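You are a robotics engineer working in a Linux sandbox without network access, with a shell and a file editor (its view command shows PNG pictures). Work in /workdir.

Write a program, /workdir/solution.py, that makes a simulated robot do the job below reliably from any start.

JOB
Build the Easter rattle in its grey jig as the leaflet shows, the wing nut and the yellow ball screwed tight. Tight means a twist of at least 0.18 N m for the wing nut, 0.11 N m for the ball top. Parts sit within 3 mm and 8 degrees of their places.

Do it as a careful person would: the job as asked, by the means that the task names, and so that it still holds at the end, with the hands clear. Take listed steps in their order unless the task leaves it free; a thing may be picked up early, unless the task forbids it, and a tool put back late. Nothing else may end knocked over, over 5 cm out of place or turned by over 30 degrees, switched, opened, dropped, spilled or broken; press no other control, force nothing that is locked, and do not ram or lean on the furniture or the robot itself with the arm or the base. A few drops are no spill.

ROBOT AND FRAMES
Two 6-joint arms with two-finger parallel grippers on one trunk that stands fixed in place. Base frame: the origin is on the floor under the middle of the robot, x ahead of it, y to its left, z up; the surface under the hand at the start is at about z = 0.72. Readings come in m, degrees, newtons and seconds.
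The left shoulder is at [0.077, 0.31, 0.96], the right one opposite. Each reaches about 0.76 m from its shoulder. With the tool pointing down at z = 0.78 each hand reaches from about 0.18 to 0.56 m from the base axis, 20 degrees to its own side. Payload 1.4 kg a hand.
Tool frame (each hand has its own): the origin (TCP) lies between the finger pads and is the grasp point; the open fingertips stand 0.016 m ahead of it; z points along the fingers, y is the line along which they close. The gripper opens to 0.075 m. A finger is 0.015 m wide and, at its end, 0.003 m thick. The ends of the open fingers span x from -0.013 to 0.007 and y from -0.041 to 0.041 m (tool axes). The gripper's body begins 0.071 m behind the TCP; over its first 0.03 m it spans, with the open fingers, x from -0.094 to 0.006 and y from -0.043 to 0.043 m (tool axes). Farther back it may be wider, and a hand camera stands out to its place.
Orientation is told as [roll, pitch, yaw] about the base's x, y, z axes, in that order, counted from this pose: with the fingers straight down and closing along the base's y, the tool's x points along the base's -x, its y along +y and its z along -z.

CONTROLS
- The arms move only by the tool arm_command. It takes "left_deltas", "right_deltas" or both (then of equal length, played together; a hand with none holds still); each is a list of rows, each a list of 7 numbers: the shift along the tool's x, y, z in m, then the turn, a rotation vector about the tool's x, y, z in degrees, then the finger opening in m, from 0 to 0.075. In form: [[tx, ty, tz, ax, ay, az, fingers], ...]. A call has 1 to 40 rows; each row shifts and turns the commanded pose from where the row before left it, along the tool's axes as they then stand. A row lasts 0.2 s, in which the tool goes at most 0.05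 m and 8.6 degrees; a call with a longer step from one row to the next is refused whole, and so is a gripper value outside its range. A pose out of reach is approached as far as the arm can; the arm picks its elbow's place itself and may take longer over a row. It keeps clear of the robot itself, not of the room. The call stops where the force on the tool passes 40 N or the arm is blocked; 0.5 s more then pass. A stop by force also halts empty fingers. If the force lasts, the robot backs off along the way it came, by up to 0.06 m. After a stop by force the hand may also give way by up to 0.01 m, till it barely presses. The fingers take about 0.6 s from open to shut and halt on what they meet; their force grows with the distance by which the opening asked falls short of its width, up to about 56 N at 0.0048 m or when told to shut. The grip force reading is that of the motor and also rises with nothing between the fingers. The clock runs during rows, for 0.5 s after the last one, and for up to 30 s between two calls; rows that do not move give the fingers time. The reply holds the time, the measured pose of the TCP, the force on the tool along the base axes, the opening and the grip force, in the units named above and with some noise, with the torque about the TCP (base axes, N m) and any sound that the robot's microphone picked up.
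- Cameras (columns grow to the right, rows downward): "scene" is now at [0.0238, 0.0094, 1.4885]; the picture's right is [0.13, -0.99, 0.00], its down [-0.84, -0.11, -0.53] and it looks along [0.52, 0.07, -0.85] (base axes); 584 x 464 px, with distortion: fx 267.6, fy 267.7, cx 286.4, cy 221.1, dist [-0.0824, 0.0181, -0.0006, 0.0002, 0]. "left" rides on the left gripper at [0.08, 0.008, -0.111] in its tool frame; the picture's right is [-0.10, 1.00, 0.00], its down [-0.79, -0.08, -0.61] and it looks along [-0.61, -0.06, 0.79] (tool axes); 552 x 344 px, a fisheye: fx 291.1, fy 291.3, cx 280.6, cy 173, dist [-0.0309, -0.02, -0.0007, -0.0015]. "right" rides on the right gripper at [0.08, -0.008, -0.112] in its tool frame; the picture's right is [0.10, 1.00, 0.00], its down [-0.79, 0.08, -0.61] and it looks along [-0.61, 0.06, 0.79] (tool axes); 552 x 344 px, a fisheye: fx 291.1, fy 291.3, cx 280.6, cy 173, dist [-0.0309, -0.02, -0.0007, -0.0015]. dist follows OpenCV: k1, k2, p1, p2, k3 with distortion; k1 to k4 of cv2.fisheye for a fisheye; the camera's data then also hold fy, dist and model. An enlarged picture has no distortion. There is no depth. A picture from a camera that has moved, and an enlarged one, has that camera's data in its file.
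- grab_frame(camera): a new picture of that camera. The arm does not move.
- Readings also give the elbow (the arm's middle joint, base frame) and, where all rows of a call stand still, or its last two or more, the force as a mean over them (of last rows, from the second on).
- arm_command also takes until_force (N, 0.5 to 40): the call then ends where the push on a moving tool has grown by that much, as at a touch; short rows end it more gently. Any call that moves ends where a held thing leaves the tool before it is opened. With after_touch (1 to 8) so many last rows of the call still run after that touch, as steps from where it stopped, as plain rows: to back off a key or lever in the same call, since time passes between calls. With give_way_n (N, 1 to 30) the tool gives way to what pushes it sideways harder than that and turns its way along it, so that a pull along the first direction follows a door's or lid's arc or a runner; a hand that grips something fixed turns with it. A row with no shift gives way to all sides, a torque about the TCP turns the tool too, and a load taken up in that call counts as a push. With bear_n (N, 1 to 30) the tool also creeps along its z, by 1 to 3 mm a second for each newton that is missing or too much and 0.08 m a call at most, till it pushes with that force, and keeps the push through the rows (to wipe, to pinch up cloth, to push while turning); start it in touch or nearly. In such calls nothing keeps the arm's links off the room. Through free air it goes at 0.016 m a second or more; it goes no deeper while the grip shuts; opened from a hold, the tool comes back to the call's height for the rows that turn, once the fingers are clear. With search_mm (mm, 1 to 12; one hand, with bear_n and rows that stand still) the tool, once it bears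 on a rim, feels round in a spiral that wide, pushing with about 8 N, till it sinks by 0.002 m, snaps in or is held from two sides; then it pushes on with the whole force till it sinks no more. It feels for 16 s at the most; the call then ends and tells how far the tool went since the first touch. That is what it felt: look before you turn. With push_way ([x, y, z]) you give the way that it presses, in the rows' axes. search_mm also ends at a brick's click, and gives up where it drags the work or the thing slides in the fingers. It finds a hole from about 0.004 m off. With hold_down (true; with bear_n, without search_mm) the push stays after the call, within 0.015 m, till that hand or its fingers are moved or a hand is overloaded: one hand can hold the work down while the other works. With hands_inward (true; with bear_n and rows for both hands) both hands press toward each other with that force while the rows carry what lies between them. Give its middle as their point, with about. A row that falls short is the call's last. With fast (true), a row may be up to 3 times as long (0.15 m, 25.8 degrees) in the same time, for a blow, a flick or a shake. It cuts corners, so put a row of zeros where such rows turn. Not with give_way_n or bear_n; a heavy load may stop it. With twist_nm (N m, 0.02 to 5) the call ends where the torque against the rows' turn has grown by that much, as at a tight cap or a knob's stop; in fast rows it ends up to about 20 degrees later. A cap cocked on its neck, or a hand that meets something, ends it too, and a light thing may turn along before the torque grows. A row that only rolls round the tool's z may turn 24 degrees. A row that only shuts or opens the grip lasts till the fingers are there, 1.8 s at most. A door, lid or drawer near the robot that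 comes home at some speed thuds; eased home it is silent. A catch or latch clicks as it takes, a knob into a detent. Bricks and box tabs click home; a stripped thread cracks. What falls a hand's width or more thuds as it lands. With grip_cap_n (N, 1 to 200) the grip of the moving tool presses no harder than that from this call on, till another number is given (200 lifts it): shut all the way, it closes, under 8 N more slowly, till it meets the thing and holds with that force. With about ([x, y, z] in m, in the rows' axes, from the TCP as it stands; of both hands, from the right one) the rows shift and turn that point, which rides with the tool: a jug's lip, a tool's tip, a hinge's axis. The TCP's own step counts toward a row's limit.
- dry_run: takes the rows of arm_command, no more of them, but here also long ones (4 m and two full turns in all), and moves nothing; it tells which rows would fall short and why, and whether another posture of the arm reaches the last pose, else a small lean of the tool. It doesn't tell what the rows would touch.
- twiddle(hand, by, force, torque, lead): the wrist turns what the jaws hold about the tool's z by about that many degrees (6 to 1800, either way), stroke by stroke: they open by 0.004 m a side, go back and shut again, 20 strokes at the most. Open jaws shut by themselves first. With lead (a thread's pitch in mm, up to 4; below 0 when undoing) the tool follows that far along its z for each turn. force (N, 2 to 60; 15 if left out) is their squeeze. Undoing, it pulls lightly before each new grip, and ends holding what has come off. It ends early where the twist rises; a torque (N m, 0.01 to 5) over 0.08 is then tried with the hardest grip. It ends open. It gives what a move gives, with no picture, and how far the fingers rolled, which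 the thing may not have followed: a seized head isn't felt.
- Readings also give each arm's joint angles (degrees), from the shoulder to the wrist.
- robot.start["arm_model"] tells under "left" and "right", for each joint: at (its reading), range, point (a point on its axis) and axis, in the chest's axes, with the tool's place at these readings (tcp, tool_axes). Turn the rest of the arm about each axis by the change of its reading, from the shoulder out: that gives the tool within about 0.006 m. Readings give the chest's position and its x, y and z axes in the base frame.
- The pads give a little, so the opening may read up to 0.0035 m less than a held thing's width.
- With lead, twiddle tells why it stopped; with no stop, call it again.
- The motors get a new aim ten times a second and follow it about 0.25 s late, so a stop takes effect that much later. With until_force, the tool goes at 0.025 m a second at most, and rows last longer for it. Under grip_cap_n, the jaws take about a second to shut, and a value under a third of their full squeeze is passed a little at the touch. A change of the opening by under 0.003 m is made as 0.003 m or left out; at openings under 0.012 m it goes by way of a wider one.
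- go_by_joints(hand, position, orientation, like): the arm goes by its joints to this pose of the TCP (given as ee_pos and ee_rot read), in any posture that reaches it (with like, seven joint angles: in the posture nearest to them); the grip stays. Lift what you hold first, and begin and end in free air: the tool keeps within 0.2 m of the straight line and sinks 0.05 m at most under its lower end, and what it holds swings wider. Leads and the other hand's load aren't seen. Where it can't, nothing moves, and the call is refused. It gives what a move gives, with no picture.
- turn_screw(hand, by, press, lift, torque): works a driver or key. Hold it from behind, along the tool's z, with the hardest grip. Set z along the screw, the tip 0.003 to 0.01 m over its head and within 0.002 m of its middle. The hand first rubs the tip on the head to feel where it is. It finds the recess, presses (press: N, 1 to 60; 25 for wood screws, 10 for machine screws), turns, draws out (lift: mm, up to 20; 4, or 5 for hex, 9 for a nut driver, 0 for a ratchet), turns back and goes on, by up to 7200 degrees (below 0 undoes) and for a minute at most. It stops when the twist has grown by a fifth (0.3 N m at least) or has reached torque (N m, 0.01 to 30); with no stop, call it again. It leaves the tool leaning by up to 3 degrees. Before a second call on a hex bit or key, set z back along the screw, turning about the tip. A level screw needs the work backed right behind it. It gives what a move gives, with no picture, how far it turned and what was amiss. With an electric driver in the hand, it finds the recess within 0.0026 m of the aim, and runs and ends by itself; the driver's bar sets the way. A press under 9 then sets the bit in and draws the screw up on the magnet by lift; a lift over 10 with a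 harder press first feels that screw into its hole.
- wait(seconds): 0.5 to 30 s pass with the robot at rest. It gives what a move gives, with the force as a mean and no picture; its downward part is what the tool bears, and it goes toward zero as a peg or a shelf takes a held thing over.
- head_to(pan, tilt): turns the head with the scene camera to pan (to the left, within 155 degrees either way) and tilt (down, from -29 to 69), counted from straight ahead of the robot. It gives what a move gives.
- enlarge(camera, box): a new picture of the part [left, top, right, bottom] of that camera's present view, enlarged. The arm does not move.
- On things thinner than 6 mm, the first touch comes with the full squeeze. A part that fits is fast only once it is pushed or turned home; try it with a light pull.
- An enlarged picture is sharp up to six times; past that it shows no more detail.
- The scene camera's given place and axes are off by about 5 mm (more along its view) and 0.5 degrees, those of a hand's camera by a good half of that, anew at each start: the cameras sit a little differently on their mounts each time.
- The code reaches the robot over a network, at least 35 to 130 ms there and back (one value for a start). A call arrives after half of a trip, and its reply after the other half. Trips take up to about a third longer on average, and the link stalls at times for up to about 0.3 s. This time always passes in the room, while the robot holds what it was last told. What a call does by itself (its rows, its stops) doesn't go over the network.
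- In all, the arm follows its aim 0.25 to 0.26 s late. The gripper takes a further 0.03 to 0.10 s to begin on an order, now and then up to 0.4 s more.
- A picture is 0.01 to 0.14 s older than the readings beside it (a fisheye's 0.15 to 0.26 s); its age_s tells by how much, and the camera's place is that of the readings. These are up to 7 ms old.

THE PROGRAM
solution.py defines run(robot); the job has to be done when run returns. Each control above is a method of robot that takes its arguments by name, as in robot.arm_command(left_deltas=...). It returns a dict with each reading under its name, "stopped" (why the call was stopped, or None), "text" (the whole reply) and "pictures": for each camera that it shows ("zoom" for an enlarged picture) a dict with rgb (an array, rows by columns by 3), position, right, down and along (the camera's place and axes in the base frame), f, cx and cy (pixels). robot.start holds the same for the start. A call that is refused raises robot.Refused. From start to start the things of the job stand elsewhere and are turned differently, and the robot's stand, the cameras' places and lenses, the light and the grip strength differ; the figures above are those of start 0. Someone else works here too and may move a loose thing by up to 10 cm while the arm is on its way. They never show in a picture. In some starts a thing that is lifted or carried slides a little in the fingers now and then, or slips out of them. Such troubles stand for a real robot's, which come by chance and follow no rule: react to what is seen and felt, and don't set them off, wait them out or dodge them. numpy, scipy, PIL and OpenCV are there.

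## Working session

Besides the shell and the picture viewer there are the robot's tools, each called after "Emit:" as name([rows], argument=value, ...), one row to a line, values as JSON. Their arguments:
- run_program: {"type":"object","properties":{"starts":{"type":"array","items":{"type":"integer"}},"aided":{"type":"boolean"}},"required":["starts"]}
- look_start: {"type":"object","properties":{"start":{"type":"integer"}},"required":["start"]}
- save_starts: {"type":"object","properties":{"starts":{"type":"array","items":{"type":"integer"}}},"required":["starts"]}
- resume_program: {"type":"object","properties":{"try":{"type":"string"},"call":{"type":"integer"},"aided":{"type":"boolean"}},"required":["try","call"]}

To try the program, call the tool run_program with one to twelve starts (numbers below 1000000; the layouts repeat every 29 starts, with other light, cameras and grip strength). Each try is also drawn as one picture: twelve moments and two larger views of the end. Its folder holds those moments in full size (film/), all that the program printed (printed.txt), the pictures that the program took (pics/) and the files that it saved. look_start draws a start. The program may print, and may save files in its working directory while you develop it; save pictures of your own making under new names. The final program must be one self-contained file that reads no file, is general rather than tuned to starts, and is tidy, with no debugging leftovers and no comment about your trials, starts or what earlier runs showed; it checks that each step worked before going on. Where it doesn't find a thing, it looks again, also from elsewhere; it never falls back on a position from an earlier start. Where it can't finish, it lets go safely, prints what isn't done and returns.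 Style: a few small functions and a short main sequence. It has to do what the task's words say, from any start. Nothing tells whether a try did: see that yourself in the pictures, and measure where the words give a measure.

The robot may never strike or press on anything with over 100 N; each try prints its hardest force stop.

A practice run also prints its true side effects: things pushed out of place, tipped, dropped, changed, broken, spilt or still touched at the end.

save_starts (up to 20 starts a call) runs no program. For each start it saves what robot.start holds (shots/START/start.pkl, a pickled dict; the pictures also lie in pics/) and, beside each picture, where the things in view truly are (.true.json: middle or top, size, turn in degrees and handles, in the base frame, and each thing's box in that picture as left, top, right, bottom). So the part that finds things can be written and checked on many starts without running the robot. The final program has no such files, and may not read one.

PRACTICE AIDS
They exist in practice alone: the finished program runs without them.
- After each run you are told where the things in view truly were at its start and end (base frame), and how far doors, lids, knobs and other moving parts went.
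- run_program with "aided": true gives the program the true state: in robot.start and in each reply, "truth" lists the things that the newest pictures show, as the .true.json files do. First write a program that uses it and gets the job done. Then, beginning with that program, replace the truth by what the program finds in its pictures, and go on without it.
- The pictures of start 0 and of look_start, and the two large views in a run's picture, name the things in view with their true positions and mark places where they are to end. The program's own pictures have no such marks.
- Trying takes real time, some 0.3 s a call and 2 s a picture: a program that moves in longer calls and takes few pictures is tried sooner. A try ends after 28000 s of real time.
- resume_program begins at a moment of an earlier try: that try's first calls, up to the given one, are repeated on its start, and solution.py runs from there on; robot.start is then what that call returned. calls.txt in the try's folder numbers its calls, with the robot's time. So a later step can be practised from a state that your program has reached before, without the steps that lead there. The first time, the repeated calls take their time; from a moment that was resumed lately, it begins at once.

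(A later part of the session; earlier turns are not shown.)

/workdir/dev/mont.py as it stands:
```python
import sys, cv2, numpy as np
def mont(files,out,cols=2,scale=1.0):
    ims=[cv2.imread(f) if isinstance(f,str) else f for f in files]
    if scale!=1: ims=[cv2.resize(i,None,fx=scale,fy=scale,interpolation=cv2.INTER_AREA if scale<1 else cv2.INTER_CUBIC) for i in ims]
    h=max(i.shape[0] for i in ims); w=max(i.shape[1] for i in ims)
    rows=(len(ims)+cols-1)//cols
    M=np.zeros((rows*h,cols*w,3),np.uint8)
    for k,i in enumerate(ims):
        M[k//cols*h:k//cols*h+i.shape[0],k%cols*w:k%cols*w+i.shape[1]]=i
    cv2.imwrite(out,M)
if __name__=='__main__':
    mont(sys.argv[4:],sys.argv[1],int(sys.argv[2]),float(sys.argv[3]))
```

View /tmp/a.png

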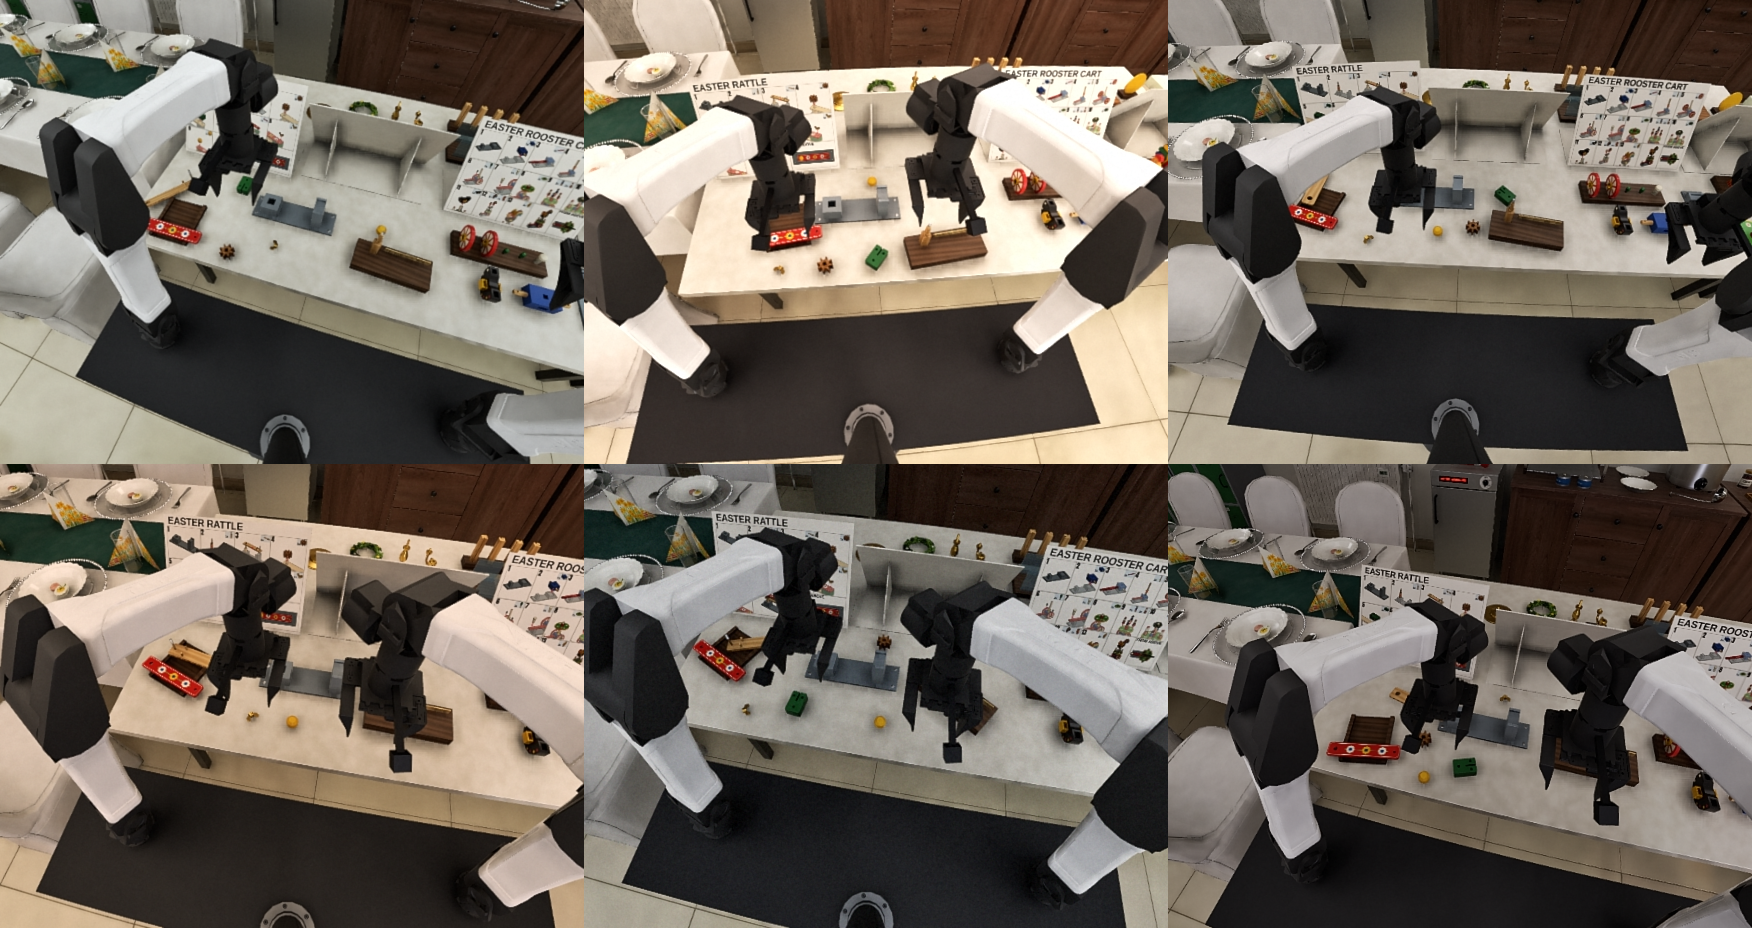

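View /tmp/b.png

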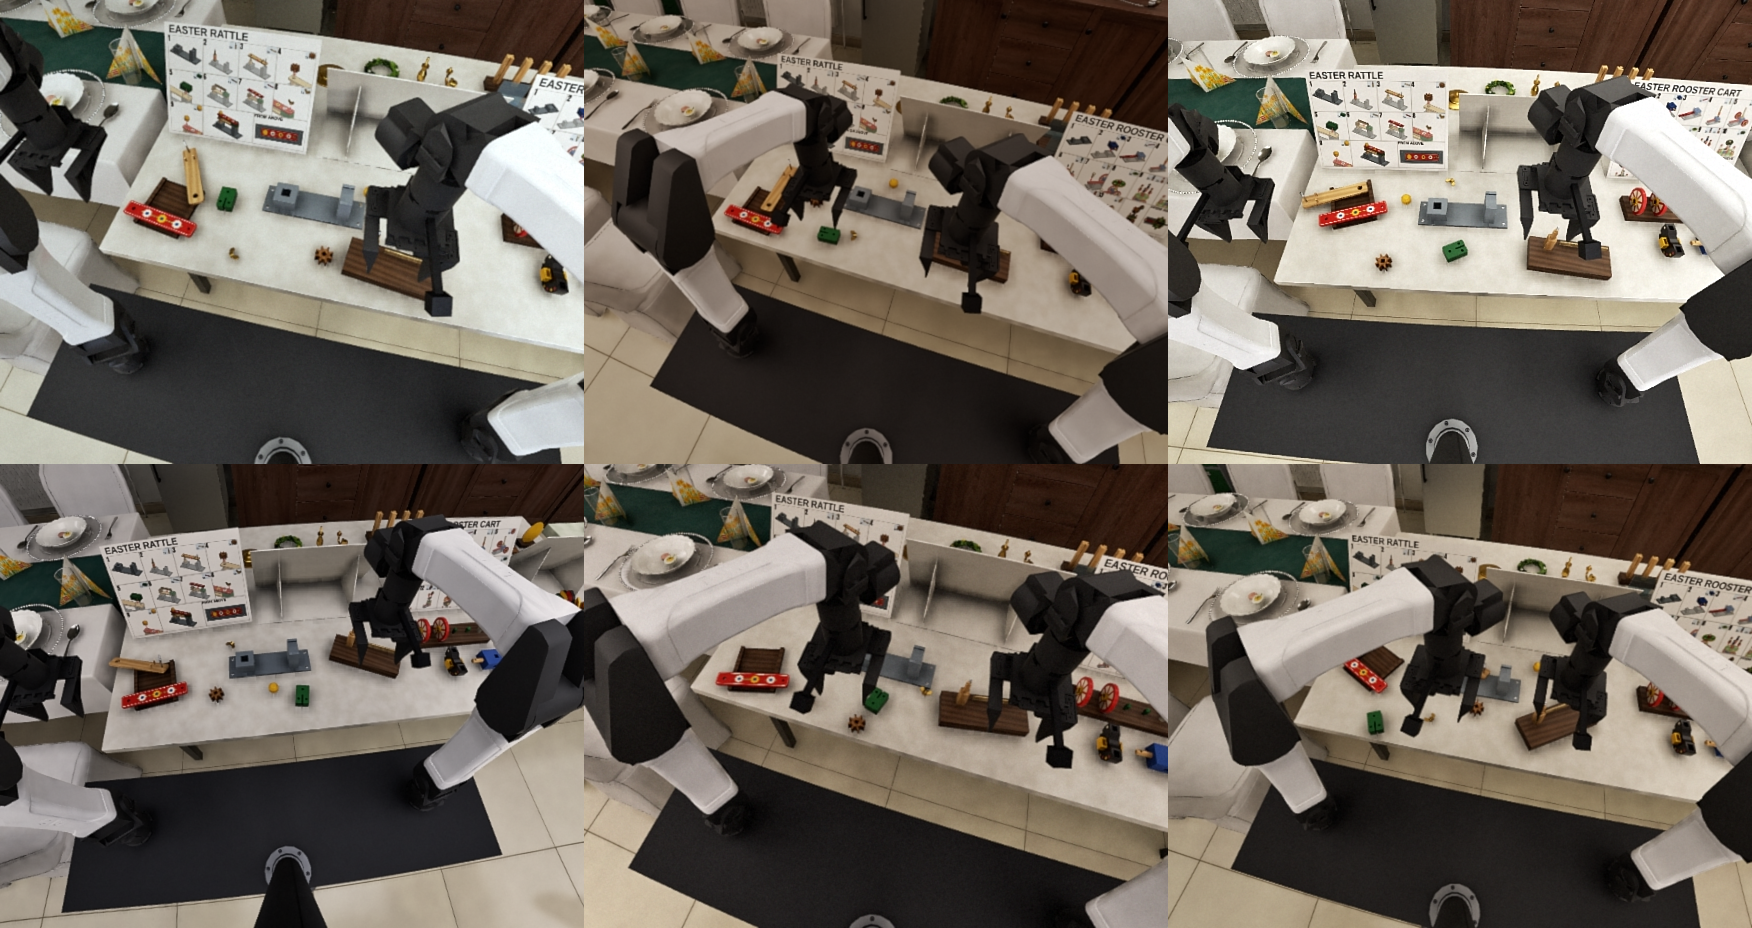

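```bash
cd /workdir
cat > dev/kin.py <<'EOF'
import numpy as np
from scipy.spatial.transform import Rotation as Rot
DOWN=np.diag([-1.,1.,-1.])
def rot(v): return Rot.from_rotvec(np.array(v,float)).as_matrix()
def rotvec(R): return Rot.from_matrix(R).as_rotvec()
def pose(p=(0,0,0),R=None):
    T=np.eye(4); T[:3,3]=p
    if R is not None: T[:3,:3]=R
    return T
def rx(d): return rot([np.radians(d),0,0])
def ry(d): return rot([0,np.radians(d),0])
def rz(d): return rot([0,0,np.radians(d)])
inv=np.linalg.inv
def read_pose(r,h): return pose(r[h+'_ee_pos'],Rot.from_euler('xyz',r[h+'_ee_rot'],degrees=True).as_matrix()@DOWN)
def rpy(T): return Rot.from_matrix(T[:3,:3]@DOWN).as_euler('xyz',degrees=True)
J=[0,1,3,4,5,6]
def fk(m,q,chest=(0,0,0.96)):
    T=np.eye(4)
    for j,a in zip(J,q):
        R=rot(np.array(m['axis'][j])/np.linalg.norm(m['axis'][j])*np.radians(a-m['at'][j])); p=np.array(m['point'][j])
        T=T@pose(p-R@p,R)
    return pose(chest)@T@pose(m['tcp'],Rot.from_matrix(np.array(m['tool_axes']).T).as_matrix())
def rows_between(A,B,w,step=0.03,turn=7.,nmin=1):
    D=inv(A)@B; v=rotvec(D[:3,:3])
    n=max(nmin,int(np.ceil(max(np.linalg.norm(D[:3,3])/step,np.degrees(np.linalg.norm(v))/turn))))
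    rows=[];P=A
    for k in range(1,n+1):
        Q=pose(A[:3,3]+(B[:3,3]-A[:3,3])*k/n,A[:3,:3]@rot(v*k/n)); d=inv(P)@Q; P=Q
        rows.append([*map(float,d[:3,3]),*map(float,np.degrees(rotvec(d[:3,:3]))),float(w)])
    return rows
EOF
python3 - <<'EOF'
import sys,pickle; sys.path.insert(0,'dev')
from kin import *
np.set_printoptions(precision=4,suppress=True)
for s in range(0,15,3):
    st=pickle.load(open(f'shots/{s}/start.pkl','rb'))
    for h in('left','right'):
        m=st['arm_model'][h]
        # canonical posture: j1=0,j2=0,j3=90,j4=90,j5=90,j6=0
        T=np.eye(4); out=[]
        for j,a in zip(J,[0,0,90,90,90,0]):
            ax=np.array(m['axis'][j]);p=np.array(m['point'][j])
            out.append((T[:3,:3]@p+T[:3,3],T[:3,:3]@ax))
            R=rot(ax/np.linalg.norm(ax)*np.radians(a-m['at'][j])); T=T@pose(p-R@p,R)
        if s==0:
            for o in out: print(o)
        E=fk(m,[0,0,90,90,90,0]); print(s,h,E[:3,3],rpy(E))
        p=st['pictures'][h]; C=pose(p['position'],np.c_[p['right'],p['down'],p['along']]); M=inv(read_pose(st,h))@C
        print('    mount',M[:3,3],np.degrees(rotvec(M[:3,:3])),{k:p[k] for k in('f','fy','cx','cy','dist')})
    p=st['pictures']['scene'];print('   scene',{k:p[k] for k in('position','f','fy','cx','cy','dist')},p['rgb'].shape)
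EOF
cat > solution.py <<'EOF'
import sys,os,time,pickle
sys.path.insert(0,'/workdir/dev')
from kin import *
np.set_printoptions(precision=4,suppress=True,linewidth=200)
def run(robot):
    print(os.getcwd())
    h='left'
    cmd=read_pose(robot.start,h)
    def show(tag,r):
        T=read_pose(r,h)
        print(tag,'t',r['time_s'],'err mm',(T[:3,3]-cmd[:3,3])*1000,'deg',np.degrees(rotvec(T[:3,:3]@cmd[:3,:3].T)),r['left_joint angles'],r['left_ft_force'],r['stopped'],list(r.get('pictures',{})),'real',round(time.time()-t0,1))
    t0=time.time()
    def go(B,tag,**k):
        nonlocal cmd
        r=robot.arm_command(left_deltas=rows_between(cmd,B,0.075),**k); cmd=B; show(tag,r); return r
    r=go(pose([0.42,0.2,0.9],DOWN),'move'); print(r['text'])
    for i in range(3): go(cmd,'zero')
    show('wait',robot.wait(seconds=2))
    for ax in range(3):
        for sg in (1,-1):
            for i in range(8):
                d=np.zeros(3); d[ax]=sg*0.001
                go(pose(d)@cmd,'step %d %d'%(ax,sg))
    print(robot.dry_run(left_deltas=[[-0.3,0,0,0,0,0,0.075]]))
    r=robot.go_by_joints(hand='left',position=[0.4,0.3,0.92],orientation=[0,-20,10]); cmd=pose([0.4,0.3,0.92],rz(10)@ry(-20)@DOWN); show('joints',r); print(r['text'])
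    go(cmd,'zero')
    r=robot.grab_frame(camera='left'); print(r['text'],list(r)); print(time.time()-t0)
    r=robot.enlarge(camera='left',box=[200,100,360,200]); print(r['text'],list(r),{k:v for k,v in r['pictures']['zoom'].items() if k!='rgb'},r['pictures']['zoom']['rgb'].shape); print(time.time()-t0)
    r=robot.enlarge(camera='left',box=[0,0,160,100]); print(r['text'],{k:v for k,v in r['pictures']['zoom'].items() if k!='rgb'},r['pictures']['zoom']['rgb'].shape); print(time.time()-t0)
    r=robot.enlarge(camera='left',box=[0,0,552,344]); print(r['text'],{k:v for k,v in r['pictures']['zoom'].items() if k!='rgb'},r['pictures']['zoom']['rgb'].shape); print(time.time()-t0)
    r=robot.head_to(pan=5,tilt=55); print(r['text'],list(r.get('pictures',{})))
EOF
```

```text
(array([ 0.06  ,  0.3   , -0.0409]), array([ 0.,  0., -1.]))
(array([0.08, 0.3 , 0.  ]), array([-0.,  1.,  0.]))
(array([0.08  , 0.3   , 0.2639]), array([-0.,  1.,  0.]))
(array([0.325, 0.3  , 0.324]), array([-0.,  1., -0.]))
(array([0.3645, 0.3   , 0.25  ]), array([ 1.    ,  0.    , -0.0001]))
(array([0.325 , 0.3   , 0.2147]), array([0.0001, 0.0001, 1.    ]))
0 left [0.2809 0.3    1.0437] [-0.0067  0.0062  0.005 ]
    mount [ 0.0812  0.0083 -0.1125] [-28.5699 -31.4272  91.704 ] {'f': 291.1, 'fy': 291.3, 'cx': 280.6, 'cy': 173.0, 'dist': array([-0.0309, -0.02  , -0.0007, -0.0015])}
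(array([ 0.06  , -0.3   , -0.0409]), array([0., 0., 1.]))
(array([ 0.08, -0.3 , -0.  ]), array([0., 1., 0.]))
(array([ 0.0799, -0.3   ,  0.264 ]), array([0., 1., 0.]))
(array([ 0.325 , -0.3   ,  0.3241]), array([ 0.,  1., -0.]))
(array([ 0.3645, -0.3   ,  0.25  ]), array([-1.    ,  0.    , -0.0001]))
(array([ 0.325 , -0.3   ,  0.2148]), array([ 0.0001, -0.    , -1.    ]))
0 right [ 0.281  -0.3     1.0437] [-0.001  -0.0073  0.0049]
    mount [ 0.0798 -0.0074 -0.1116] [-30.5993 -27.7729  81.034 ] {'f': 291.1, 'fy': 291.3, 'cx': 280.6, 'cy': 173.0, 'dist': array([-0.0309, -0.02  , -0.0007, -0.0015])}
   scene {'position': array([0.0238, 0.0094, 1.4885]), 'f': 267.6, 'fy': 267.7, 'cx': 286.4, 'cy': 221.1, 'dist': array([-0.0824,  0.0181, -0.0006,  0.0002,  0.    ])} (464, 584, 3)
3 left [0.281  0.3    1.0437] [0.     0.0062 0.0028]
    mount [ 0.081   0.0084 -0.1126] [-28.4685 -31.3114  91.7848] {'f': 291.1, 'fy': 291.3, 'cx': 280.6, 'cy': 173.0, 'dist': array([-0.0309, -0.02  , -0.0007, -0.0015])}
3 right [ 0.281  -0.3     1.0437] [ 0.0001 -0.0072  0.0057]
    mount [ 0.0796 -0.008  -0.1115] [-30.5663 -27.6778  81.104 ] {'f': 291.1, 'fy': 291.3, 'cx': 280.6, 'cy': 173.0, 'dist': array([-0.0309, -0.02  , -0.0007, -0.0015])}
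   scene {'position': array([0.0239, 0.0029, 1.488 ]), 'f': 286.9, 'fy': 287.0, 'cx': 286.4, 'cy': 221.1, 'dist': array([-0.0824,  0.0181, -0.0006,  0.0002,  0.    ])} (464, 584, 3)
6 left [0.2809 0.3    1.0437] [-0.0018 -0.0053 -0.0045]
    mount [ 0.0811  0.0085 -0.1124] [-28.4416 -31.332   91.7444] {'f': 291.1, 'fy': 291.3, 'cx': 280.6, 'cy': 173.0, 'dist': array([-0.0309, -0.02  , -0.0007, -0.0015])}
6 right [ 0.2809 -0.3     1.0437] [ 0.0018 -0.0018  0.0051]
    mount [ 0.0794 -0.0078 -0.1114] [-30.5055 -27.6979  81.0795] {'f': 291.1, 'fy': 291.3, 'cx': 280.6, 'cy': 173.0, 'dist': array([-0.0309, -0.02  , -0.0007, -0.0015])}
   scene {'position': array([0.0304, 0.0188, 1.4986]), 'f': 310.7, 'fy': 310.8, 'cx': 286.4, 'cy': 221.1, 'dist': array([-0.0824,  0.0181, -0.0006,  0.0002,  0.    ])} (464, 584, 3)
9 left [0.281  0.3    1.0437] [-0.0006  0.0111  0.0021]
    mount [ 0.0813  0.0087 -0.1122] [-28.5203 -31.3613  91.7386] {'f': 291.1, 'fy': 291.3, 'cx': 280.6, 'cy': 173.0, 'dist': array([-0.0309, -0.02  , -0.0007, -0.0015])}
9 right [ 0.281  -0.3     1.0437] [-0.0012  0.0008 -0.0066]
    mount [ 0.0799 -0.0076 -0.1115] [-30.599  -27.7731  81.1432] {'f': 291.1, 'fy': 291.3, 'cx': 280.6, 'cy': 173.0, 'dist': array([-0.0309, -0.02  , -0.0007, -0.0015])}
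   scene {'position': array([0.0239, 0.0038, 1.4881]), 'f': 308.9, 'fy': 309.0, 'cx': 286.4, 'cy': 221.1, 'dist': array([-0.0824,  0.0181, -0.0006,  0.0002,  0.    ])} (464, 584, 3)
12 left [0.281  0.3    1.0437] [-0.0022  0.0066  0.006 ]
    mount [ 0.0812  0.0084 -0.1123] [-28.3992 -31.351   91.699 ] {'f': 291.1, 'fy': 291.3, 'cx': 280.6, 'cy': 173.0, 'dist': array([-0.0309, -0.02  , -0.0007, -0.0015])}
12 right [ 0.281  -0.3     1.0437] [ 0.0014  0.0011 -0.0046]
    mount [ 0.0796 -0.0078 -0.1116] [-30.5213 -27.7501  81.1106] {'f': 291.1, 'fy': 291.3, 'cx': 280.6, 'cy': 173.0, 'dist': array([-0.0309, -0.02  , -0.0007, -0.0015])}
   scene {'position': array([0.0231, 0.0147, 1.4889]), 'f': 297.5, 'fy': 297.6, 'cx': 286.4, 'cy': 221.1, 'dist': array([-0.0824,  0.0181, -0.0006,  0.0002,  0.    ])} (464, 584, 3)
```

Emit:
run_program(starts=[0])

```text
start 0: the program ran to its end; ended at 51 s after 61 calls; force stops 0; side effects: none; picture: runs/003_start0/film.png
truly, at the start (base frame, m): rattle handle middle [0.563, -0.235, 0.789], turned -117.0 degrees; plain cheek middle [0.488, 0.42, 0.751], turned -146.0 degrees; cog wheel middle [0.453, 0.203, 0.732], turned -121.0 degrees; slotted end block middle [0.401, 0.065, 0.733], turned -40.0 degrees; wooden reed middle [0.528, -0.324, 0.753], turned -117.0 degrees; painted cheek middle [0.343, 0.388, 0.738], turned -89.0 degrees; wing nut middle [0.573, 0.175, 0.727], turned -139.0 degrees; ball top middle [0.323, 0.212, 0.734], turned 169.0 degrees; cheek rest middle [0.388, 0.389, 0.727], turned -89.0 degrees; rattle parts block middle [0.518, -0.279, 0.735], turned -117.0 degrees
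truly, at the end (base frame, m): rattle handle middle [0.563, -0.235, 0.789], turned -117.0 degrees; plain cheek middle [0.488, 0.42, 0.751], turned -146.0 degrees; cog wheel middle [0.453, 0.203, 0.732], turned -121.0 degrees; slotted end block middle [0.401, 0.065, 0.733], turned -40.0 degrees; wooden reed middle [0.528, -0.324, 0.753], turned -117.0 degrees; painted cheek middle [0.343, 0.388, 0.738], turned -89.0 degrees; wing nut middle [0.573, 0.175, 0.727], turned -139.0 degrees; ball top middle [0.323, 0.212, 0.734], turned 169.0 degrees; cheek rest middle [0.388, 0.389, 0.727], turned -89.0 degrees; rattle parts block middle [0.518, -0.279, 0.735], turned -117.0 degrees; rattle leaflet middle [0.806, 0.321, 0.853], turned -90.0 degrees
t_wrist_torque: [0.04, 0.03, 0.01]
left_width: 0.075
left_grip_force: 0.0
left_joint angles: [0.4, 8.0, 0.0, 110.0, 42.5, 93.5, 10.1]
left_elbow: [0.1168, 0.2999, 1.221]
right_ee_pos: [0.3005, -0.1431, 0.9979]
right_ee_rot: [0.1, 0.3, 0.1]
right_ft_force: [-0.3, -0.2, -0.2]
right_wrist_torque: [0.01, 0.01, 0.01]
right_width: 0.075
right_grip_force: 0.0
right_joint angles: [28.8, 11.9, 0.0, 87.4, 80.9, 89.8, 28.7]
right_elbow: [0.125, -0.2642, 1.218]
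chest position: [0.0, -0.0002, 0.96]
chest axes: [[1.0, 0.0, 0.0], [0.0, 1.0, 0.0], [0.0, 0.0, 1.0]]
head pan, tilt: [7.7, 58.3]
zero t 49.0 err mm [ 0.6 -0.3 -1.7] deg [-0.0351  0.1969  0.2   ] [0.5, 8.0, 0.0, 109.9, 42.5, 93.6, 10.0] [2.5, -0.9, -0.6] None [] real 30.1
taken ['stopped', 'text', 'taken', 'pictures']
31.505786657333374
3.27 times; it has an f, cx and cy of its own ['stopped', 'text', '3.27 times; it has an f, cx and cy of its own', 'pictures'] {'position': array([0.2869, 0.2882, 0.9967]), 'right': array([-0.0872,  0.9957,  0.0323]), 'down': array([0.5367, 0.0196, 0.8435]), 'along': array([ 0.8393,  0.0909, -0.5361]), 'f': 952.7, 'cx': 278.0, 'cy': 356.2, 'age_s': 0.233} (552, 552, 3)
32.178205490112305
1.01 times; it has an f, cx and cy of its own {'position': array([0.2869, 0.2882, 0.9967]), 'right': array([-0.0872,  0.9957,  0.0323]), 'down': array([0.5367, 0.0196, 0.8435]), 'along': array([ 0.8393,  0.0909, -0.5361]), 'f': 295.3, 'cx': 633.0, 'cy': 633.0, 'age_s': 0.21} (552, 552, 3)
32.81268525123596
0.44 times; it has an f, cx and cy of its own {'position': array([0.2869, 0.2882, 0.9967]), 'right': array([-0.0872,  0.9957,  0.0323]), 'down': array([0.5367, 0.0196, 0.8435]), 'along': array([ 0.8393,  0.0909, -0.5361]), 'f': 128.7, 'cx': 275.8, 'cy': 275.8, 'age_s': 0.23} (552, 552, 3)
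33.52073407173157
time_s: 50.6
left_ee_pos: [0.4006, 0.2997, 0.9183]
left_ee_rot: [0.0, -19.8, 10.2]
left_ft_force: [3.0, -0.2, 0.2]
left_wrist_torque: [-0.03, 0.0, 0.0]
left_width: 0.075
left_grip_force: 0.0
left_joint angles: [0.5, 8.0, 0.0, 109.9, 42.5, 93.6, 10.0]
left_elbow: [0.1168, 0.2999, 1.221]
right_ee_pos: [0.3006, -0.1432, 0.9979]
right_ee_rot: [0.1, 0.3, 0.1]
right_ft_force: [0.7, 1.1, 0.1]
right_wrist_torque: [-0.04, -0.02, 0.0]
right_width: 0.075
right_grip_force: 0.0
right_joint angles: [28.8, 11.9, 0.0, 87.4, 80.9, 89.8, 28.7]
right_elbow: [0.125, -0.2642, 1.218]
chest position: [0.0, -0.0002, 0.96]
chest axes: [[1.0, 0.0, 0.0], [0.0, 1.0, 0.0], [0.0, 0.0, 1.0]]
head pan, tilt: [5.1, 55.1] []
```

```bash
cd /workdir; grep -v '^\(left_\|right_\|chest\|head\|time_s\)' runs/003_start0/printed.txt | cut -c1-330 | head -64; head -5 runs/003_start0/calls.txt | cut -c1-300; ls runs/003_start0/pics
```

```text
/workdir/runs/003_start0
move t 2.8 err mm [-0.1 -1.2  0.1] deg [-0.2002 -0.1998 -0.1003] [14.0, 33.6, 0.0, 79.1, 67.0, 89.9, 13.9] [-8.1, 2.8, -0.3] None [] real 1.5
left joints allow a turn about the tool's z of: [130.0, -100.0]
zero t 3.6 err mm [ 0.1 -1.3  0.3] deg [-0.2003 -0.2998 -0.1005] [14.0, 33.5, 0.0, 79.1, 67.0, 89.9, 13.9] [-2.0, 1.3, -0.2] None [] real 1.9
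zero t 4.4 err mm [ 0.1 -1.3  0.3] deg [-0.2003 -0.2998 -0.1005] [14.0, 33.5, 0.0, 79.1, 67.0, 89.9, 13.9] [-2.4, 0.5, -0.8] None [] real 2.4
zero t 5.2 err mm [ 0.1 -1.3  0.3] deg [-0.2003 -0.2998 -0.1005] [14.0, 33.5, 0.0, 79.1, 67.0, 89.9, 13.9] [-2.5, 0.6, -0.6] None [] real 2.8
wait t 7.8 err mm [ 0.1 -1.3  0.3] deg [-0.2003 -0.2998 -0.1005] [14.0, 33.5, 0.0, 79.1, 67.0, 89.9, 13.9] [-3.2, 1.4, -0.1] None [] real 4.4
step 0 1 t 8.7 err mm [-0.3 -1.   0.3] deg [-0.2002 -0.1998 -0.1003] [14.0, 33.8, 0.0, 78.8, 67.2, 89.9, 13.9] [-2.4, 0.0, -1.4] None [] real 4.9
step 0 1 t 9.5 err mm [-0.6 -0.9  0. ] deg [-0.2002 -0.1998 -0.1003] [13.9, 34.0, 0.0, 78.5, 67.3, 89.9, 13.9] [-1.8, 1.4, -0.1] None [] real 5.3
step 0 1 t 10.3 err mm [-0.9 -1.7  0.7] deg [-0.2001 -0.0998 -0.1002] [14.0, 34.2, 0.0, 78.0, 67.7, 89.9, 13.9] [-8.7, 2.2, -1.8] None [] real 5.8
step 0 1 t 11.1 err mm [-1.1 -1.3  1.1] deg [-0.2002 -0.1998 -0.1003] [13.9, 34.3, 0.0, 77.7, 67.7, 89.9, 13.9] [-2.5, 1.2, -0.6] None [] real 6.5
step 0 1 t 11.9 err mm [-0.8 -1.2  0.9] deg [-0.2    -0.1    -0.0002] [13.9, 34.7, 0.0, 77.2, 67.9, 89.9, 13.9] [-2.0, 0.6, -0.7] None [] real 7.0
step 0 1 t 12.7 err mm [-0.4 -1.6  0.5] deg [-0.2    -0.1    -0.0002] [13.9, 35.0, 0.0, 76.7, 68.1, 89.9, 13.9] [-2.2, 0.1, -1.1] None [] real 7.4
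step 0 1 t 13.5 err mm [ 0.1 -1.8  0.5] deg [-0.2    -0.1    -0.0002] [13.9, 35.4, 0.0, 76.2, 68.3, 89.9, 13.9] [-3.2, 0.3, -0.2] None [] real 7.9
step 0 1 t 14.3 err mm [-0.4 -1.7  0.8] deg [-0.2    -0.2    -0.0003] [13.9, 35.4, 0.0, 76.1, 68.3, 89.9, 13.9] [-3.8, 0.9, -1.1] None [] real 8.4
step 0 -1 t 15.2 err mm [ 0.6 -2.2  1.1] deg [-0.2003 -0.2998 -0.1005] [13.9, 35.4, 0.0, 76.1, 68.2, 89.9, 13.9] [3.6, -0.7, 0.7] None [] real 8.9
step 0 -1 t 16.0 err mm [ 0.1 -1.8 -0.7] deg [-0.1  0.   0. ] [13.9, 35.4, 0.0, 76.5, 68.1, 89.9, 13.9] [3.0, -1.0, 0.7] None [] real 9.4
step 0 -1 t 16.8 err mm [-0.5 -1.7 -1.9] deg [ 0.0003  0.3    -0.1   ] [14.0, 35.3, 0.0, 76.9, 68.0, 89.9, 13.9] [1.0, -0.4, 0.1] None [] real 10.1
step 0 -1 t 17.6 err mm [-0.1 -1.5 -2.5] deg [ 0.0003  0.4    -0.1   ] [14.0, 35.2, 0.0, 77.2, 67.9, 89.9, 13.9] [2.8, -0.7, -0.2] None [] real 10.6
step 0 -1 t 18.4 err mm [-0.3 -1.5 -1.5] deg [ 0.0003  0.4    -0.1   ] [14.0, 35.0, 0.0, 77.4, 67.9, 89.9, 13.9] [2.9, -0.3, 0.5] None [] real 11.1
step 0 -1 t 19.2 err mm [ 0.2 -1.3 -1.3] deg [ 0.0003  0.4    -0.1   ] [14.0, 34.8, 0.0, 77.6, 67.9, 89.9, 13.9] [2.4, -0.3, -0.9] None [] real 11.6
step 0 -1 t 20.0 err mm [-0.7 -1.2 -0.8] deg [ 0.0003  0.4    -0.1   ] [14.0, 34.4, 0.0, 78.1, 67.8, 89.9, 13.9] [2.8, -0.7, 0.4] None [] real 12.1
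step 0 -1 t 20.9 err mm [-0.9 -1.2 -1.7] deg [ 0.0007  0.4    -0.2   ] [14.1, 34.1, 0.0, 78.8, 67.5, 89.9, 13.9] [5.2, -1.3, 0.7] None [] real 12.6
step 1 1 t 21.7 err mm [-0.7 -1.  -1.7] deg [0.  0.4 0. ] [13.9, 34.2, 0.0, 78.8, 67.5, 89.9, 13.9] [2.2, -1.1, 0.0] None [] real 13.1
step 1 1 t 22.5 err mm [-0.9 -1.8 -1.6] deg [0.  0.5 0. ] [13.9, 34.1, 0.0, 78.8, 67.5, 89.9, 13.8] [1.6, -1.2, -0.3] None [] real 13.8
step 1 1 t 23.3 err mm [-1.2 -2.5 -1.7] deg [0.  0.5 0. ] [13.8, 34.1, 0.0, 78.9, 67.5, 89.9, 13.8] [2.2, -0.4, 0.2] None [] real 14.2
step 1 1 t 24.1 err mm [-1.7 -2.2 -1.3] deg [0.  0.4 0. ] [13.6, 33.8, 0.0, 79.3, 67.3, 89.9, 13.7] [3.1, -1.9, 0.0] None [] real 14.7
step 1 1 t 24.9 err mm [-1.8 -1.6 -1. ] deg [-0.0003  0.4     0.1   ] [13.5, 33.8, 0.0, 79.3, 67.4, 89.9, 13.5] [1.1, -1.0, -0.2] None [] real 15.2
step 1 1 t 25.7 err mm [-1.8 -2.7 -1.1] deg [-0.0004  0.5     0.1   ] [13.5, 33.8, 0.0, 79.3, 67.4, 89.9, 13.5] [1.2, -0.8, 0.1] None [] real 15.7
step 1 1 t 26.5 err mm [-0.8 -2.5 -1.6] deg [-0.0003  0.3     0.1   ] [13.3, 33.8, 0.0, 79.3, 67.2, 89.9, 13.3] [1.9, -0.7, 0.7] None [] real 16.2
step 1 1 t 27.4 err mm [-0.4 -2.4 -1.4] deg [-0.0003  0.3     0.1   ] [13.1, 33.7, 0.0, 79.3, 67.2, 89.9, 13.2] [1.7, -1.4, -0.2] None [] real 16.7
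step 1 -1 t 28.2 err mm [-1.4 -1.9 -1.7] deg [0.  0.3 0. ] [13.2, 33.6, 0.0, 79.6, 67.1, 89.9, 13.2] [1.1, 0.4, -1.0] None [] real 17.4
step 1 -1 t 29.0 err mm [-1.7 -1.4 -1.6] deg [ 0.0003  0.4    -0.1   ] [13.3, 33.7, 0.0, 79.6, 67.1, 89.9, 13.2] [-2.3, 0.2, -1.3] None [] real 17.8
step 1 -1 t 29.8 err mm [-1.7 -0.5 -1.7] deg [ 0.0003  0.4    -0.1   ] [13.3, 33.6, 0.0, 79.6, 67.1, 89.9, 13.2] [-0.5, -0.1, -0.8] None [] real 18.3
step 1 -1 t 30.6 err mm [-1.4 -0.4 -1.4] deg [0.  0.3 0. ] [13.4, 33.6, 0.0, 79.5, 67.1, 89.9, 13.4] [-1.5, 0.2, -0.4] None [] real 18.8
step 1 -1 t 31.4 err mm [-0.6  0.1 -0.6] deg [-0.1     0.2     0.0002] [13.5, 33.7, 0.0, 79.2, 67.2, 89.9, 13.4] [-0.7, -0.4, -0.6] None [] real 19.3
step 1 -1 t 32.2 err mm [-0.5  0.  -0.6] deg [-0.0999  0.1001 -0.0999] [13.6, 33.6, 0.0, 79.3, 67.1, 89.9, 13.6] [-0.1, 0.5, 0.9] None [] real 19.7
step 1 -1 t 33.0 err mm [-0.2  0.3  0.1] deg [-0.1     0.0001 -0.1   ] [13.7, 33.7, 0.0, 79.1, 67.2, 89.9, 13.6] [0.3, -0.4, 0.9] None [] real 20.2
step 1 -1 t 33.9 err mm [-0.5 -0.5  0.2] deg [-0.1     0.0001 -0.1   ] [13.9, 33.7, 0.0, 79.0, 67.2, 89.9, 13.9] [0.3, 0.4, 1.0] None [] real 20.8
step 2 1 t 34.7 err mm [-0.5 -0.4 -0.9] deg [-0.1     0.0001 -0.1   ] [13.9, 33.7, 0.0, 79.0, 67.2, 89.9, 13.8] [0.0, -0.6, -0.6] None [] real 21.3
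step 2 1 t 35.5 err mm [-1.  -0.2 -1.5] deg [-0.0999  0.1001 -0.0999] [13.9, 33.7, 0.0, 79.0, 67.4, 89.9, 13.8] [-0.9, 0.7, -0.7] None [] real 21.7
step 2 1 t 36.3 err mm [-0.4  0.1 -0.8] deg [-0.1     0.0001 -0.1   ] [13.9, 33.7, 0.0, 78.6, 67.7, 89.9, 13.8] [-1.4, 0.4, -0.3] None [] real 22.1
step 2 1 t 37.1 err mm [-0.6  0.  -1.1] deg [-0.0999  0.1001 -0.0999] [13.9, 33.7, 0.0, 78.4, 68.0, 89.9, 13.8] [2.4, -0.4, 0.4] None [] real 22.7
step 2 1 t 37.9 err mm [-0.6  0.  -2.2] deg [-0.0999  0.1001 -0.0999] [13.9, 33.7, 0.0, 78.4, 68.0, 89.9, 13.8] [-1.6, -0.2, 0.2] None [] real 23.1
step 2 1 t 38.7 err mm [ 0.3 -0.1 -1.2] deg [-0.1  0.   0. ] [13.9, 33.7, 0.0, 78.0, 68.3, 89.9, 13.8] [1.8, 0.3, -0.3] None [] real 23.6
step 2 1 t 39.5 err mm [-0.5  0.4 -1.4] deg [-0.1     0.2     0.0002] [13.8, 33.7, 0.0, 77.9, 68.6, 89.9, 13.8] [-0.8, 0.6, -1.3] None [] real 24.3
step 2 1 t 40.4 err mm [ 0.4  1.  -0.7] deg [-0.1    -0.0001  0.1   ] [13.7, 33.6, 0.0, 77.5, 68.9, 89.9, 13.8] [6.5, -2.7, -0.1] None [] real 24.8
step 2 -1 t 41.2 err mm [ 0.2 -0.3 -0.1] deg [-0.1     0.1     0.0001] [13.9, 33.7, 0.0, 77.4, 68.9, 89.9, 13.8] [0.8, -0.7, 0.9] None [] real 25.3
step 2 -1 t 42.0 err mm [0.1 0.  0.4] deg [-0.1     0.1     0.0001] [13.8, 33.7, 0.0, 77.6, 68.7, 89.9, 13.8] [1.8, 0.7, 0.6] None [] real 25.8
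step 2 -1 t 42.8 err mm [0.6 0.  1. ] deg [-0.1    -0.1    -0.0001] [13.8, 33.7, 0.0, 77.7, 68.5, 89.9, 13.8] [3.2, -0.4, 1.8] None [] real 26.3
step 2 -1 t 43.7 err mm [1.2 0.4 1.5] deg [-0.2    -0.2    -0.0003] [13.8, 33.6, 0.0, 77.8, 68.3, 89.9, 13.8] [6.6, -1.9, 1.0] None [] real 26.8
step 2 -1 t 44.5 err mm [ 0.1 -0.3  1.7] deg [-0.1  0.   0. ] [13.9, 33.7, 0.0, 78.0, 68.3, 89.9, 13.9] [0.8, 1.1, 0.7] None [] real 27.3
step 2 -1 t 45.3 err mm [ 1.  -0.4  2.4] deg [-0.2    -0.2    -0.0003] [13.9, 33.7, 0.0, 78.0, 68.1, 89.9, 13.9] [1.0, 0.4, 0.8] None [] real 28.0
step 2 -1 t 46.1 err mm [-0.2  0.   1.5] deg [-0.1  0.   0. ] [13.9, 33.7, 0.0, 78.5, 67.8, 89.9, 13.9] [0.9, 0.4, 0.8] None [] real 28.5
step 2 -1 t 47.0 err mm [ 0.  -0.4  1.1] deg [-0.1    -0.1    -0.0001] [13.9, 33.7, 0.0, 78.8, 67.4, 89.9, 13.9] [-0.1, 0.2, 0.7] None [] real 28.9
{'stopped': None, 'text': 'left hand would fall short: row 1 (row 1: joint 4 at its end (1 is at the shoulder); short by 0.216 m and 0.0 degrees; no clear posture reaches the last pose from here)', 'left hand would fall short': 'row 1 (row 1: joint 4 at its end (1 is at the shoulder); short by 0.216 m and 0.0 degrees; no clear p
joints t 48.2 err mm [ 0.7 -0.4 -1.5] deg [-0.1102  0.0819  0.2659] [0.4, 8.0, 0.0, 110.0, 42.5, 93.5, 10.1] [4.7, -0.8, 0.2] None [] real 29.7
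zero t 49.0 err mm [ 0.6 -0.3 -1.7] deg [-0.0351  0.1969  0.2   ] [0.5, 8.0, 0.0, 109.9, 42.5, 93.6, 10.0] [2.5, -0.9, -0.6] None [] real 30.1
taken ['stopped', 'text', 'taken', 'pictures']
31.505786657333374
3.27 times; it has an f, cx and cy of its own ['stopped', 'text', '3.27 times; it has an f, cx and cy of its own', 'pictures'] {'position': array([0.2869, 0.2882, 0.9967]), 'right': array([-0.0872,  0.9957,  0.0323]), 'down': array([0.5367, 0.0196, 0.8435]), 'along': array([ 0.8393,  0.0909, -0.5361]), 'f': 952.7, 'cx': 278.0, '
32.178205490112305
1.01 times; it has an f, cx and cy of its own {'position': array([0.2869, 0.2882, 0.9967]), 'right': array([-0.0872,  0.9957,  0.0323]), 'down': array([0.5367, 0.0196, 0.8435]), 'along': array([ 0.8393,  0.0909, -0.5361]), 'f': 295.3, 'cx': 633.0, 'cy': 633.0, 'age_s': 0.21} (552, 552, 3)
32.81268525123596
1 2.8 s arm_command
2 3.6 s arm_command
3 4.4 s arm_command
4 5.2 s arm_command
5 7.8 s wait
000_left.json
000_left.png
000_right.json
000_right.png
000_scene.json
000_scene.png
065_left.json
065_left.png
066_zoom.json
066_zoom.png
067_zoom.json
067_zoom.png
068_zoom.json
068_zoom.png
```

```bash
cd /workdir
cat >> dev/kin.py <<'EOF'
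LIM=np.array([[-148,173],[-88,118],[2,175],[-88,88],[2,178],[-118,118]],float)
def ik(h,T):
    s=1 if h=='left' else -1
    x,z=T[:3,0],T[:3,2]
    W=T[:3,3]-0.044*x-0.1663*z-[0.06,0.3*s,0.96]
    az=np.arctan2(W[1],W[0]); out=np.array([np.cos(az),np.sin(az),0]); n=np.array([-out[1],out[0],0])
    a5=np.cross(z,n); a5/=np.linalg.norm(a5); d=np.cross(n,a5)
    P=W-0.074*d; r,hh=P@out-0.02,P[2]
    L1,L2=0.264,np.hypot(0.245,0.06); c=(r*r+hh*hh-L1*L1-L2*L2)/(2*L1*L2)
    if abs(c)>1: return None
    e=np.arccos(c); q2=np.arctan2(r,hh)-np.arctan2(L2*np.sin(e),L1+L2*np.cos(e))
    q3=e+np.arctan2(0.06,0.245); pitch=np.arctan2(-a5[2],a5@out)
    q4=pitch-q2-q3+np.pi
    q5=np.pi/2+s*np.arctan2(z@n,z@d); q6=s*np.arctan2(-x@np.cross(-z,a5),-x@a5)
    return np.degrees([-s*az,q2,q3,q4,q5,q6])
def cam_pose(p): return pose(p['position'],Rot.from_matrix(np.c_[p['right'],p['down'],p['along']]).as_matrix())
def project(p,X):
    X=np.atleast_2d(X); u=X[:,:2]/X[:,2:]; d=p.get('dist')
    if d is not None:
        r=np.maximum(np.linalg.norm(u,axis=1,keepdims=True),1e-9)
        if p['model']=='fisheye':
            t=np.arctan2(np.linalg.norm(X[:,:2],axis=1,keepdims=True),X[:,2:]); u=X[:,:2]/np.linalg.norm(X[:,:2],axis=1,keepdims=True)*t*(1+d[0]*t**2+d[1]*t**4+d[2]*t**6+d[3]*t**8)
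        else: u=u*(1+d[0]*r**2+d[1]*r**4)
    return u*[p['f'],p.get('fy',p['f'])]+[p['cx'],p['cy']]
def ap(T,X): return np.asarray(X)@T[:3,:3].T+T[:3,3]
EOF
python3 - <<'EOF'
import sys,pickle,json; sys.path.insert(0,'dev')
from kin import *
np.set_printoptions(precision=4,suppress=True)
st=pickle.load(open(f'shots/0/start.pkl','rb'))
for h in('left','right'):
  for q in ([10,20,80,50,100,30],[-30,40,60,-20,60,-100]):
    print(ik(h,fk(st['arm_model'][h],q)))
p=json.load(open('runs/001_start0/pics/008_zoom.json'));C=cam_pose(p)
def back(u,v,z):
    d=C[:3,:3]@[(u-p['cx'])/p['f'],(v-p['cy'])/p['f'],1]; return C[:3,3]+d*(z-C[2,3])/d[2]
for u,v,z in[(153,186,.765),(426,178,.79),(52,272,.728),(504,323,.728),(510,207,.728),(77,160,.728)]: print(back(u,v,z))
EOF
```

```text
[10.0011 19.9854 80.0201 50.001  99.9945 30.0062]
[-30.0078  39.9777  60.0208 -19.9932  59.988  -99.9969]
[ 10.0024  20.0027  79.9977  49.9928 100.0026  29.9967]
[ -29.9949   40.0128   59.9675  -19.9877   60.0067 -100.0056]
[0.5127 0.1254 0.765 ]
[ 0.5209 -0.0256  0.79  ]
[0.4709 0.179  0.728 ]
[ 0.4717 -0.0792  0.728 ]
[ 0.5508 -0.0791  0.728 ]
[0.5503 0.1796 0.728 ]
```

```bash
cd /workdir; cat > dev/ex.py <<'EOF'
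import sys,os,time,pickle
from kin import *
np.set_printoptions(precision=4,suppress=True,linewidth=200)
class Ex:
    def __init__(s,robot):
        s.r=robot; s.last=robot.start; s.cmd={h:read_pose(robot.start,h) for h in('left','right')}; s.w={h:robot.start[h+'_width'] for h in s.cmd}
        s.raw={k:{a:b for a,b in v.items() if a!='rgb'} for k,v in robot.start['pictures'].items()}
        s.mount={h:inv(s.cmd[h])@cam_pose(s.raw[h]) for h in s.cmd} if 'left' in s.raw else None
        s.scene=cam_pose(s.raw['scene']); s.shots=[]
    def go(s,h,B,w=None,**k):
        if w is not None: s.w[h]=w
        rows=rows_between(s.cmd[h],B,s.w[h])
        for i in range(0,len(rows),40): s.last=s.r.arm_command(**{h+'_deltas':rows[i:i+40]},**k)
        s.cmd[h]=B; T=read_pose(s.last,h)
        if np.linalg.norm(T[:3,3]-B[:3,3])>0.005 or s.last['stopped']: print('OFF',h,T[:3,3]-B[:3,3],s.last['stopped'],s.last[h+'_joint angles'])
        return s.last
    def zoom(s,cam,pts,tag):
        C=s.scene if cam=='scene' else read_pose(s.last,cam)@s.mount[cam]
        u=project(s.raw[cam],ap(inv(C),pts)); lo,hi=u.min(0),u.max(0)
        W,H=(584,464) if cam=='scene' else (552,344)
        box=[max(0,int(lo[0])),max(0,int(lo[1])),min(W,int(hi[0])+1),min(H,int(hi[1])+1)]
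        try: r=s.r.enlarge(camera=cam,box=box)
        except s.r.Refused as e: print('refused',tag,box,e); return
        p=dict(r['pictures']['zoom']); p.update(tag=tag,cam=cam,read={k:v for k,v in s.last.items() if k not in('pictures','text','arm_model')}); s.shots.append(p); return p
    def save(s): pickle.dump(s.shots,open('shots.pkl','wb'))
def cube(c,r): return np.array(c)+np.array([[a,b,d] for a in(-1,1) for b in(-1,1) for d in(-1,1)])*r
def ok(h,T,m=4):
    q=ik(h,T); return q is not None and (q>LIM[:,0]+m).all() and (q<LIM[:,1]-m).all() and q[2]>30
def view(h,c,d,yaw,tilt):
    R=rz(yaw)@ry(-tilt)@DOWN
    return pose(np.array(c)-R@[0.015,0,d],R)
EOF
cat > solution.py <<'EOF'
import sys
sys.path.insert(0,'/workdir/dev')
from ex import *
def run(robot):
    e=Ex(robot); tr={t['name']:t for t in robot.start['truth']}
    e.go('right',pose([0.3,-0.45,0.98],DOWN))
    def tour(h,name,c,r,d,views):
        for yaw,tilt in views:
            T=view(h,c,d,yaw,tilt)
            if not ok(h,T) : print('skip',name,yaw,tilt,ik(h,T)); continue
            e.go(h,T); robot.wait(seconds=0.5) if 0 else None
            e.zoom(h,cube(c,r),name)
    V=[(-70,0),(0,-5),(70,0),(0,25)]
    tour('left','painted',tr['painted cheek']['centre'],[.03,.11,.01],0.14,[(0,0),(80,0)])
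    tour('left','plain',tr['plain cheek']['centre'],[.1,.07,.03],0.14,[(0,0),(-60,10),(60,10)])
    tour('left','pins',[0.425,0.378,0.76],[.03,.03,.03],0.08,V)
    tour('left','ball',tr['ball top']['centre'],.02,0.06,[(0,0),(-20,30)])
    tour('left','cog',tr['cog wheel']['centre'],.025,0.07,V)
    tour('left','nut',tr['wing nut']['centre'],.018,0.085,[(-90,0),(-90,15),(-30,15),(50,15),(0,35),(-70,30)])
    tour('left','block',tr['slotted end block']['centre'],.035,0.1,[(-90,0),(-20,0),(50,0),(-20,25)])
    tour('left','jig',[0.511,0.05,0.75],[.05,.14,.04],0.15,[(-20,20),(-70,20),(30,25)])
    tour('left','socket',[0.511,0.125,0.75],[.04,.04,.03],0.1,[(-20,10),(-90,10),(40,15)])
    e.go('left',pose([0.3,0.3,0.98],DOWN)); e.go('left',pose([0.3,0.45,0.98],DOWN))
    e.zoom('scene',cube([0.511,0.05,0.75],[.05,.14,.04]),'jig')
    e.zoom('scene',cube([0.53,-0.28,0.78],[.08,.11,.06]),'rack')
    tour('right','reed',tr['wooden reed']['centre'],[.06,.08,.03],0.17,[(0,15),(-40,20),(50,15)])
    tour('right','handle',tr['rattle handle']['centre'],[.03,.03,.07],0.15,[(0,30),(50,30),(0,50),(-30,40)])
    tour('right','handletop',[0.563,-0.235,0.825],.03,0.08,[(0,30),(50,30),(0,50)])
    tour('right','jig',[0.511,0.05,0.75],[.05,.14,.04],0.2,[(30,30),(70,30)])
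    tour('right','pillar',[0.511,-0.025,0.76],[.04,.04,.045],0.12,[(30,15),(90,15),(-10,25)])
    e.save()
EOF
```

```text
(no output)
```

Emit:
run_program(starts=[0], aided=true)

```text
start 0: the program ran to its end; ended at 122 s after 89 calls; force stops 0; side effects: none; picture: runs/004_start0/film.png
truly, at the start (base frame, m): rattle handle middle [0.563, -0.235, 0.789], turned -117.0 degrees; plain cheek middle [0.488, 0.42, 0.751], turned -146.0 degrees; cog wheel middle [0.453, 0.203, 0.732], turned -121.0 degrees; slotted end block middle [0.401, 0.065, 0.733], turned -40.0 degrees; wooden reed middle [0.528, -0.324, 0.753], turned -117.0 degrees; painted cheek middle [0.343, 0.388, 0.738], turned -89.0 degrees; wing nut middle [0.573, 0.175, 0.727], turned -139.0 degrees; ball top middle [0.323, 0.212, 0.734], turned 169.0 degrees; cheek rest middle [0.388, 0.389, 0.727], turned -89.0 degrees; rattle parts block middle [0.518, -0.279, 0.735], turned -117.0 degrees
truly, at the end (base frame, m): rattle handle middle [0.563, -0.235, 0.789], turned -117.0 degrees; plain cheek middle [0.488, 0.42, 0.751], turned -146.0 degrees; cog wheel middle [0.453, 0.203, 0.732], turned -121.0 degrees; slotted end block middle [0.401, 0.065, 0.733], turned -40.0 degrees; wooden reed middle [0.528, -0.324, 0.753], turned -117.0 degrees; painted cheek middle [0.343, 0.388, 0.738], turned -89.0 degrees; wing nut middle [0.573, 0.175, 0.727], turned -139.0 degrees; ball top middle [0.323, 0.212, 0.734], turned 169.0 degrees; cheek rest middle [0.388, 0.389, 0.727], turned -89.0 degrees; rattle parts block middle [0.518, -0.279, 0.735], turned -117.0 degrees; candelabrum leaflet middle [0.781, -0.14, 0.853], turned 90.0 degrees
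skip plain 0 0 [-13.8423  62.5306  29.9075  87.5619  90.     -13.8423]
skip nut -90 0 None
skip nut -90 15 [ 12.8422  71.1875  29.4498  75.9544  75.3837 -76.7205]
skip pillar 90 15 None
```

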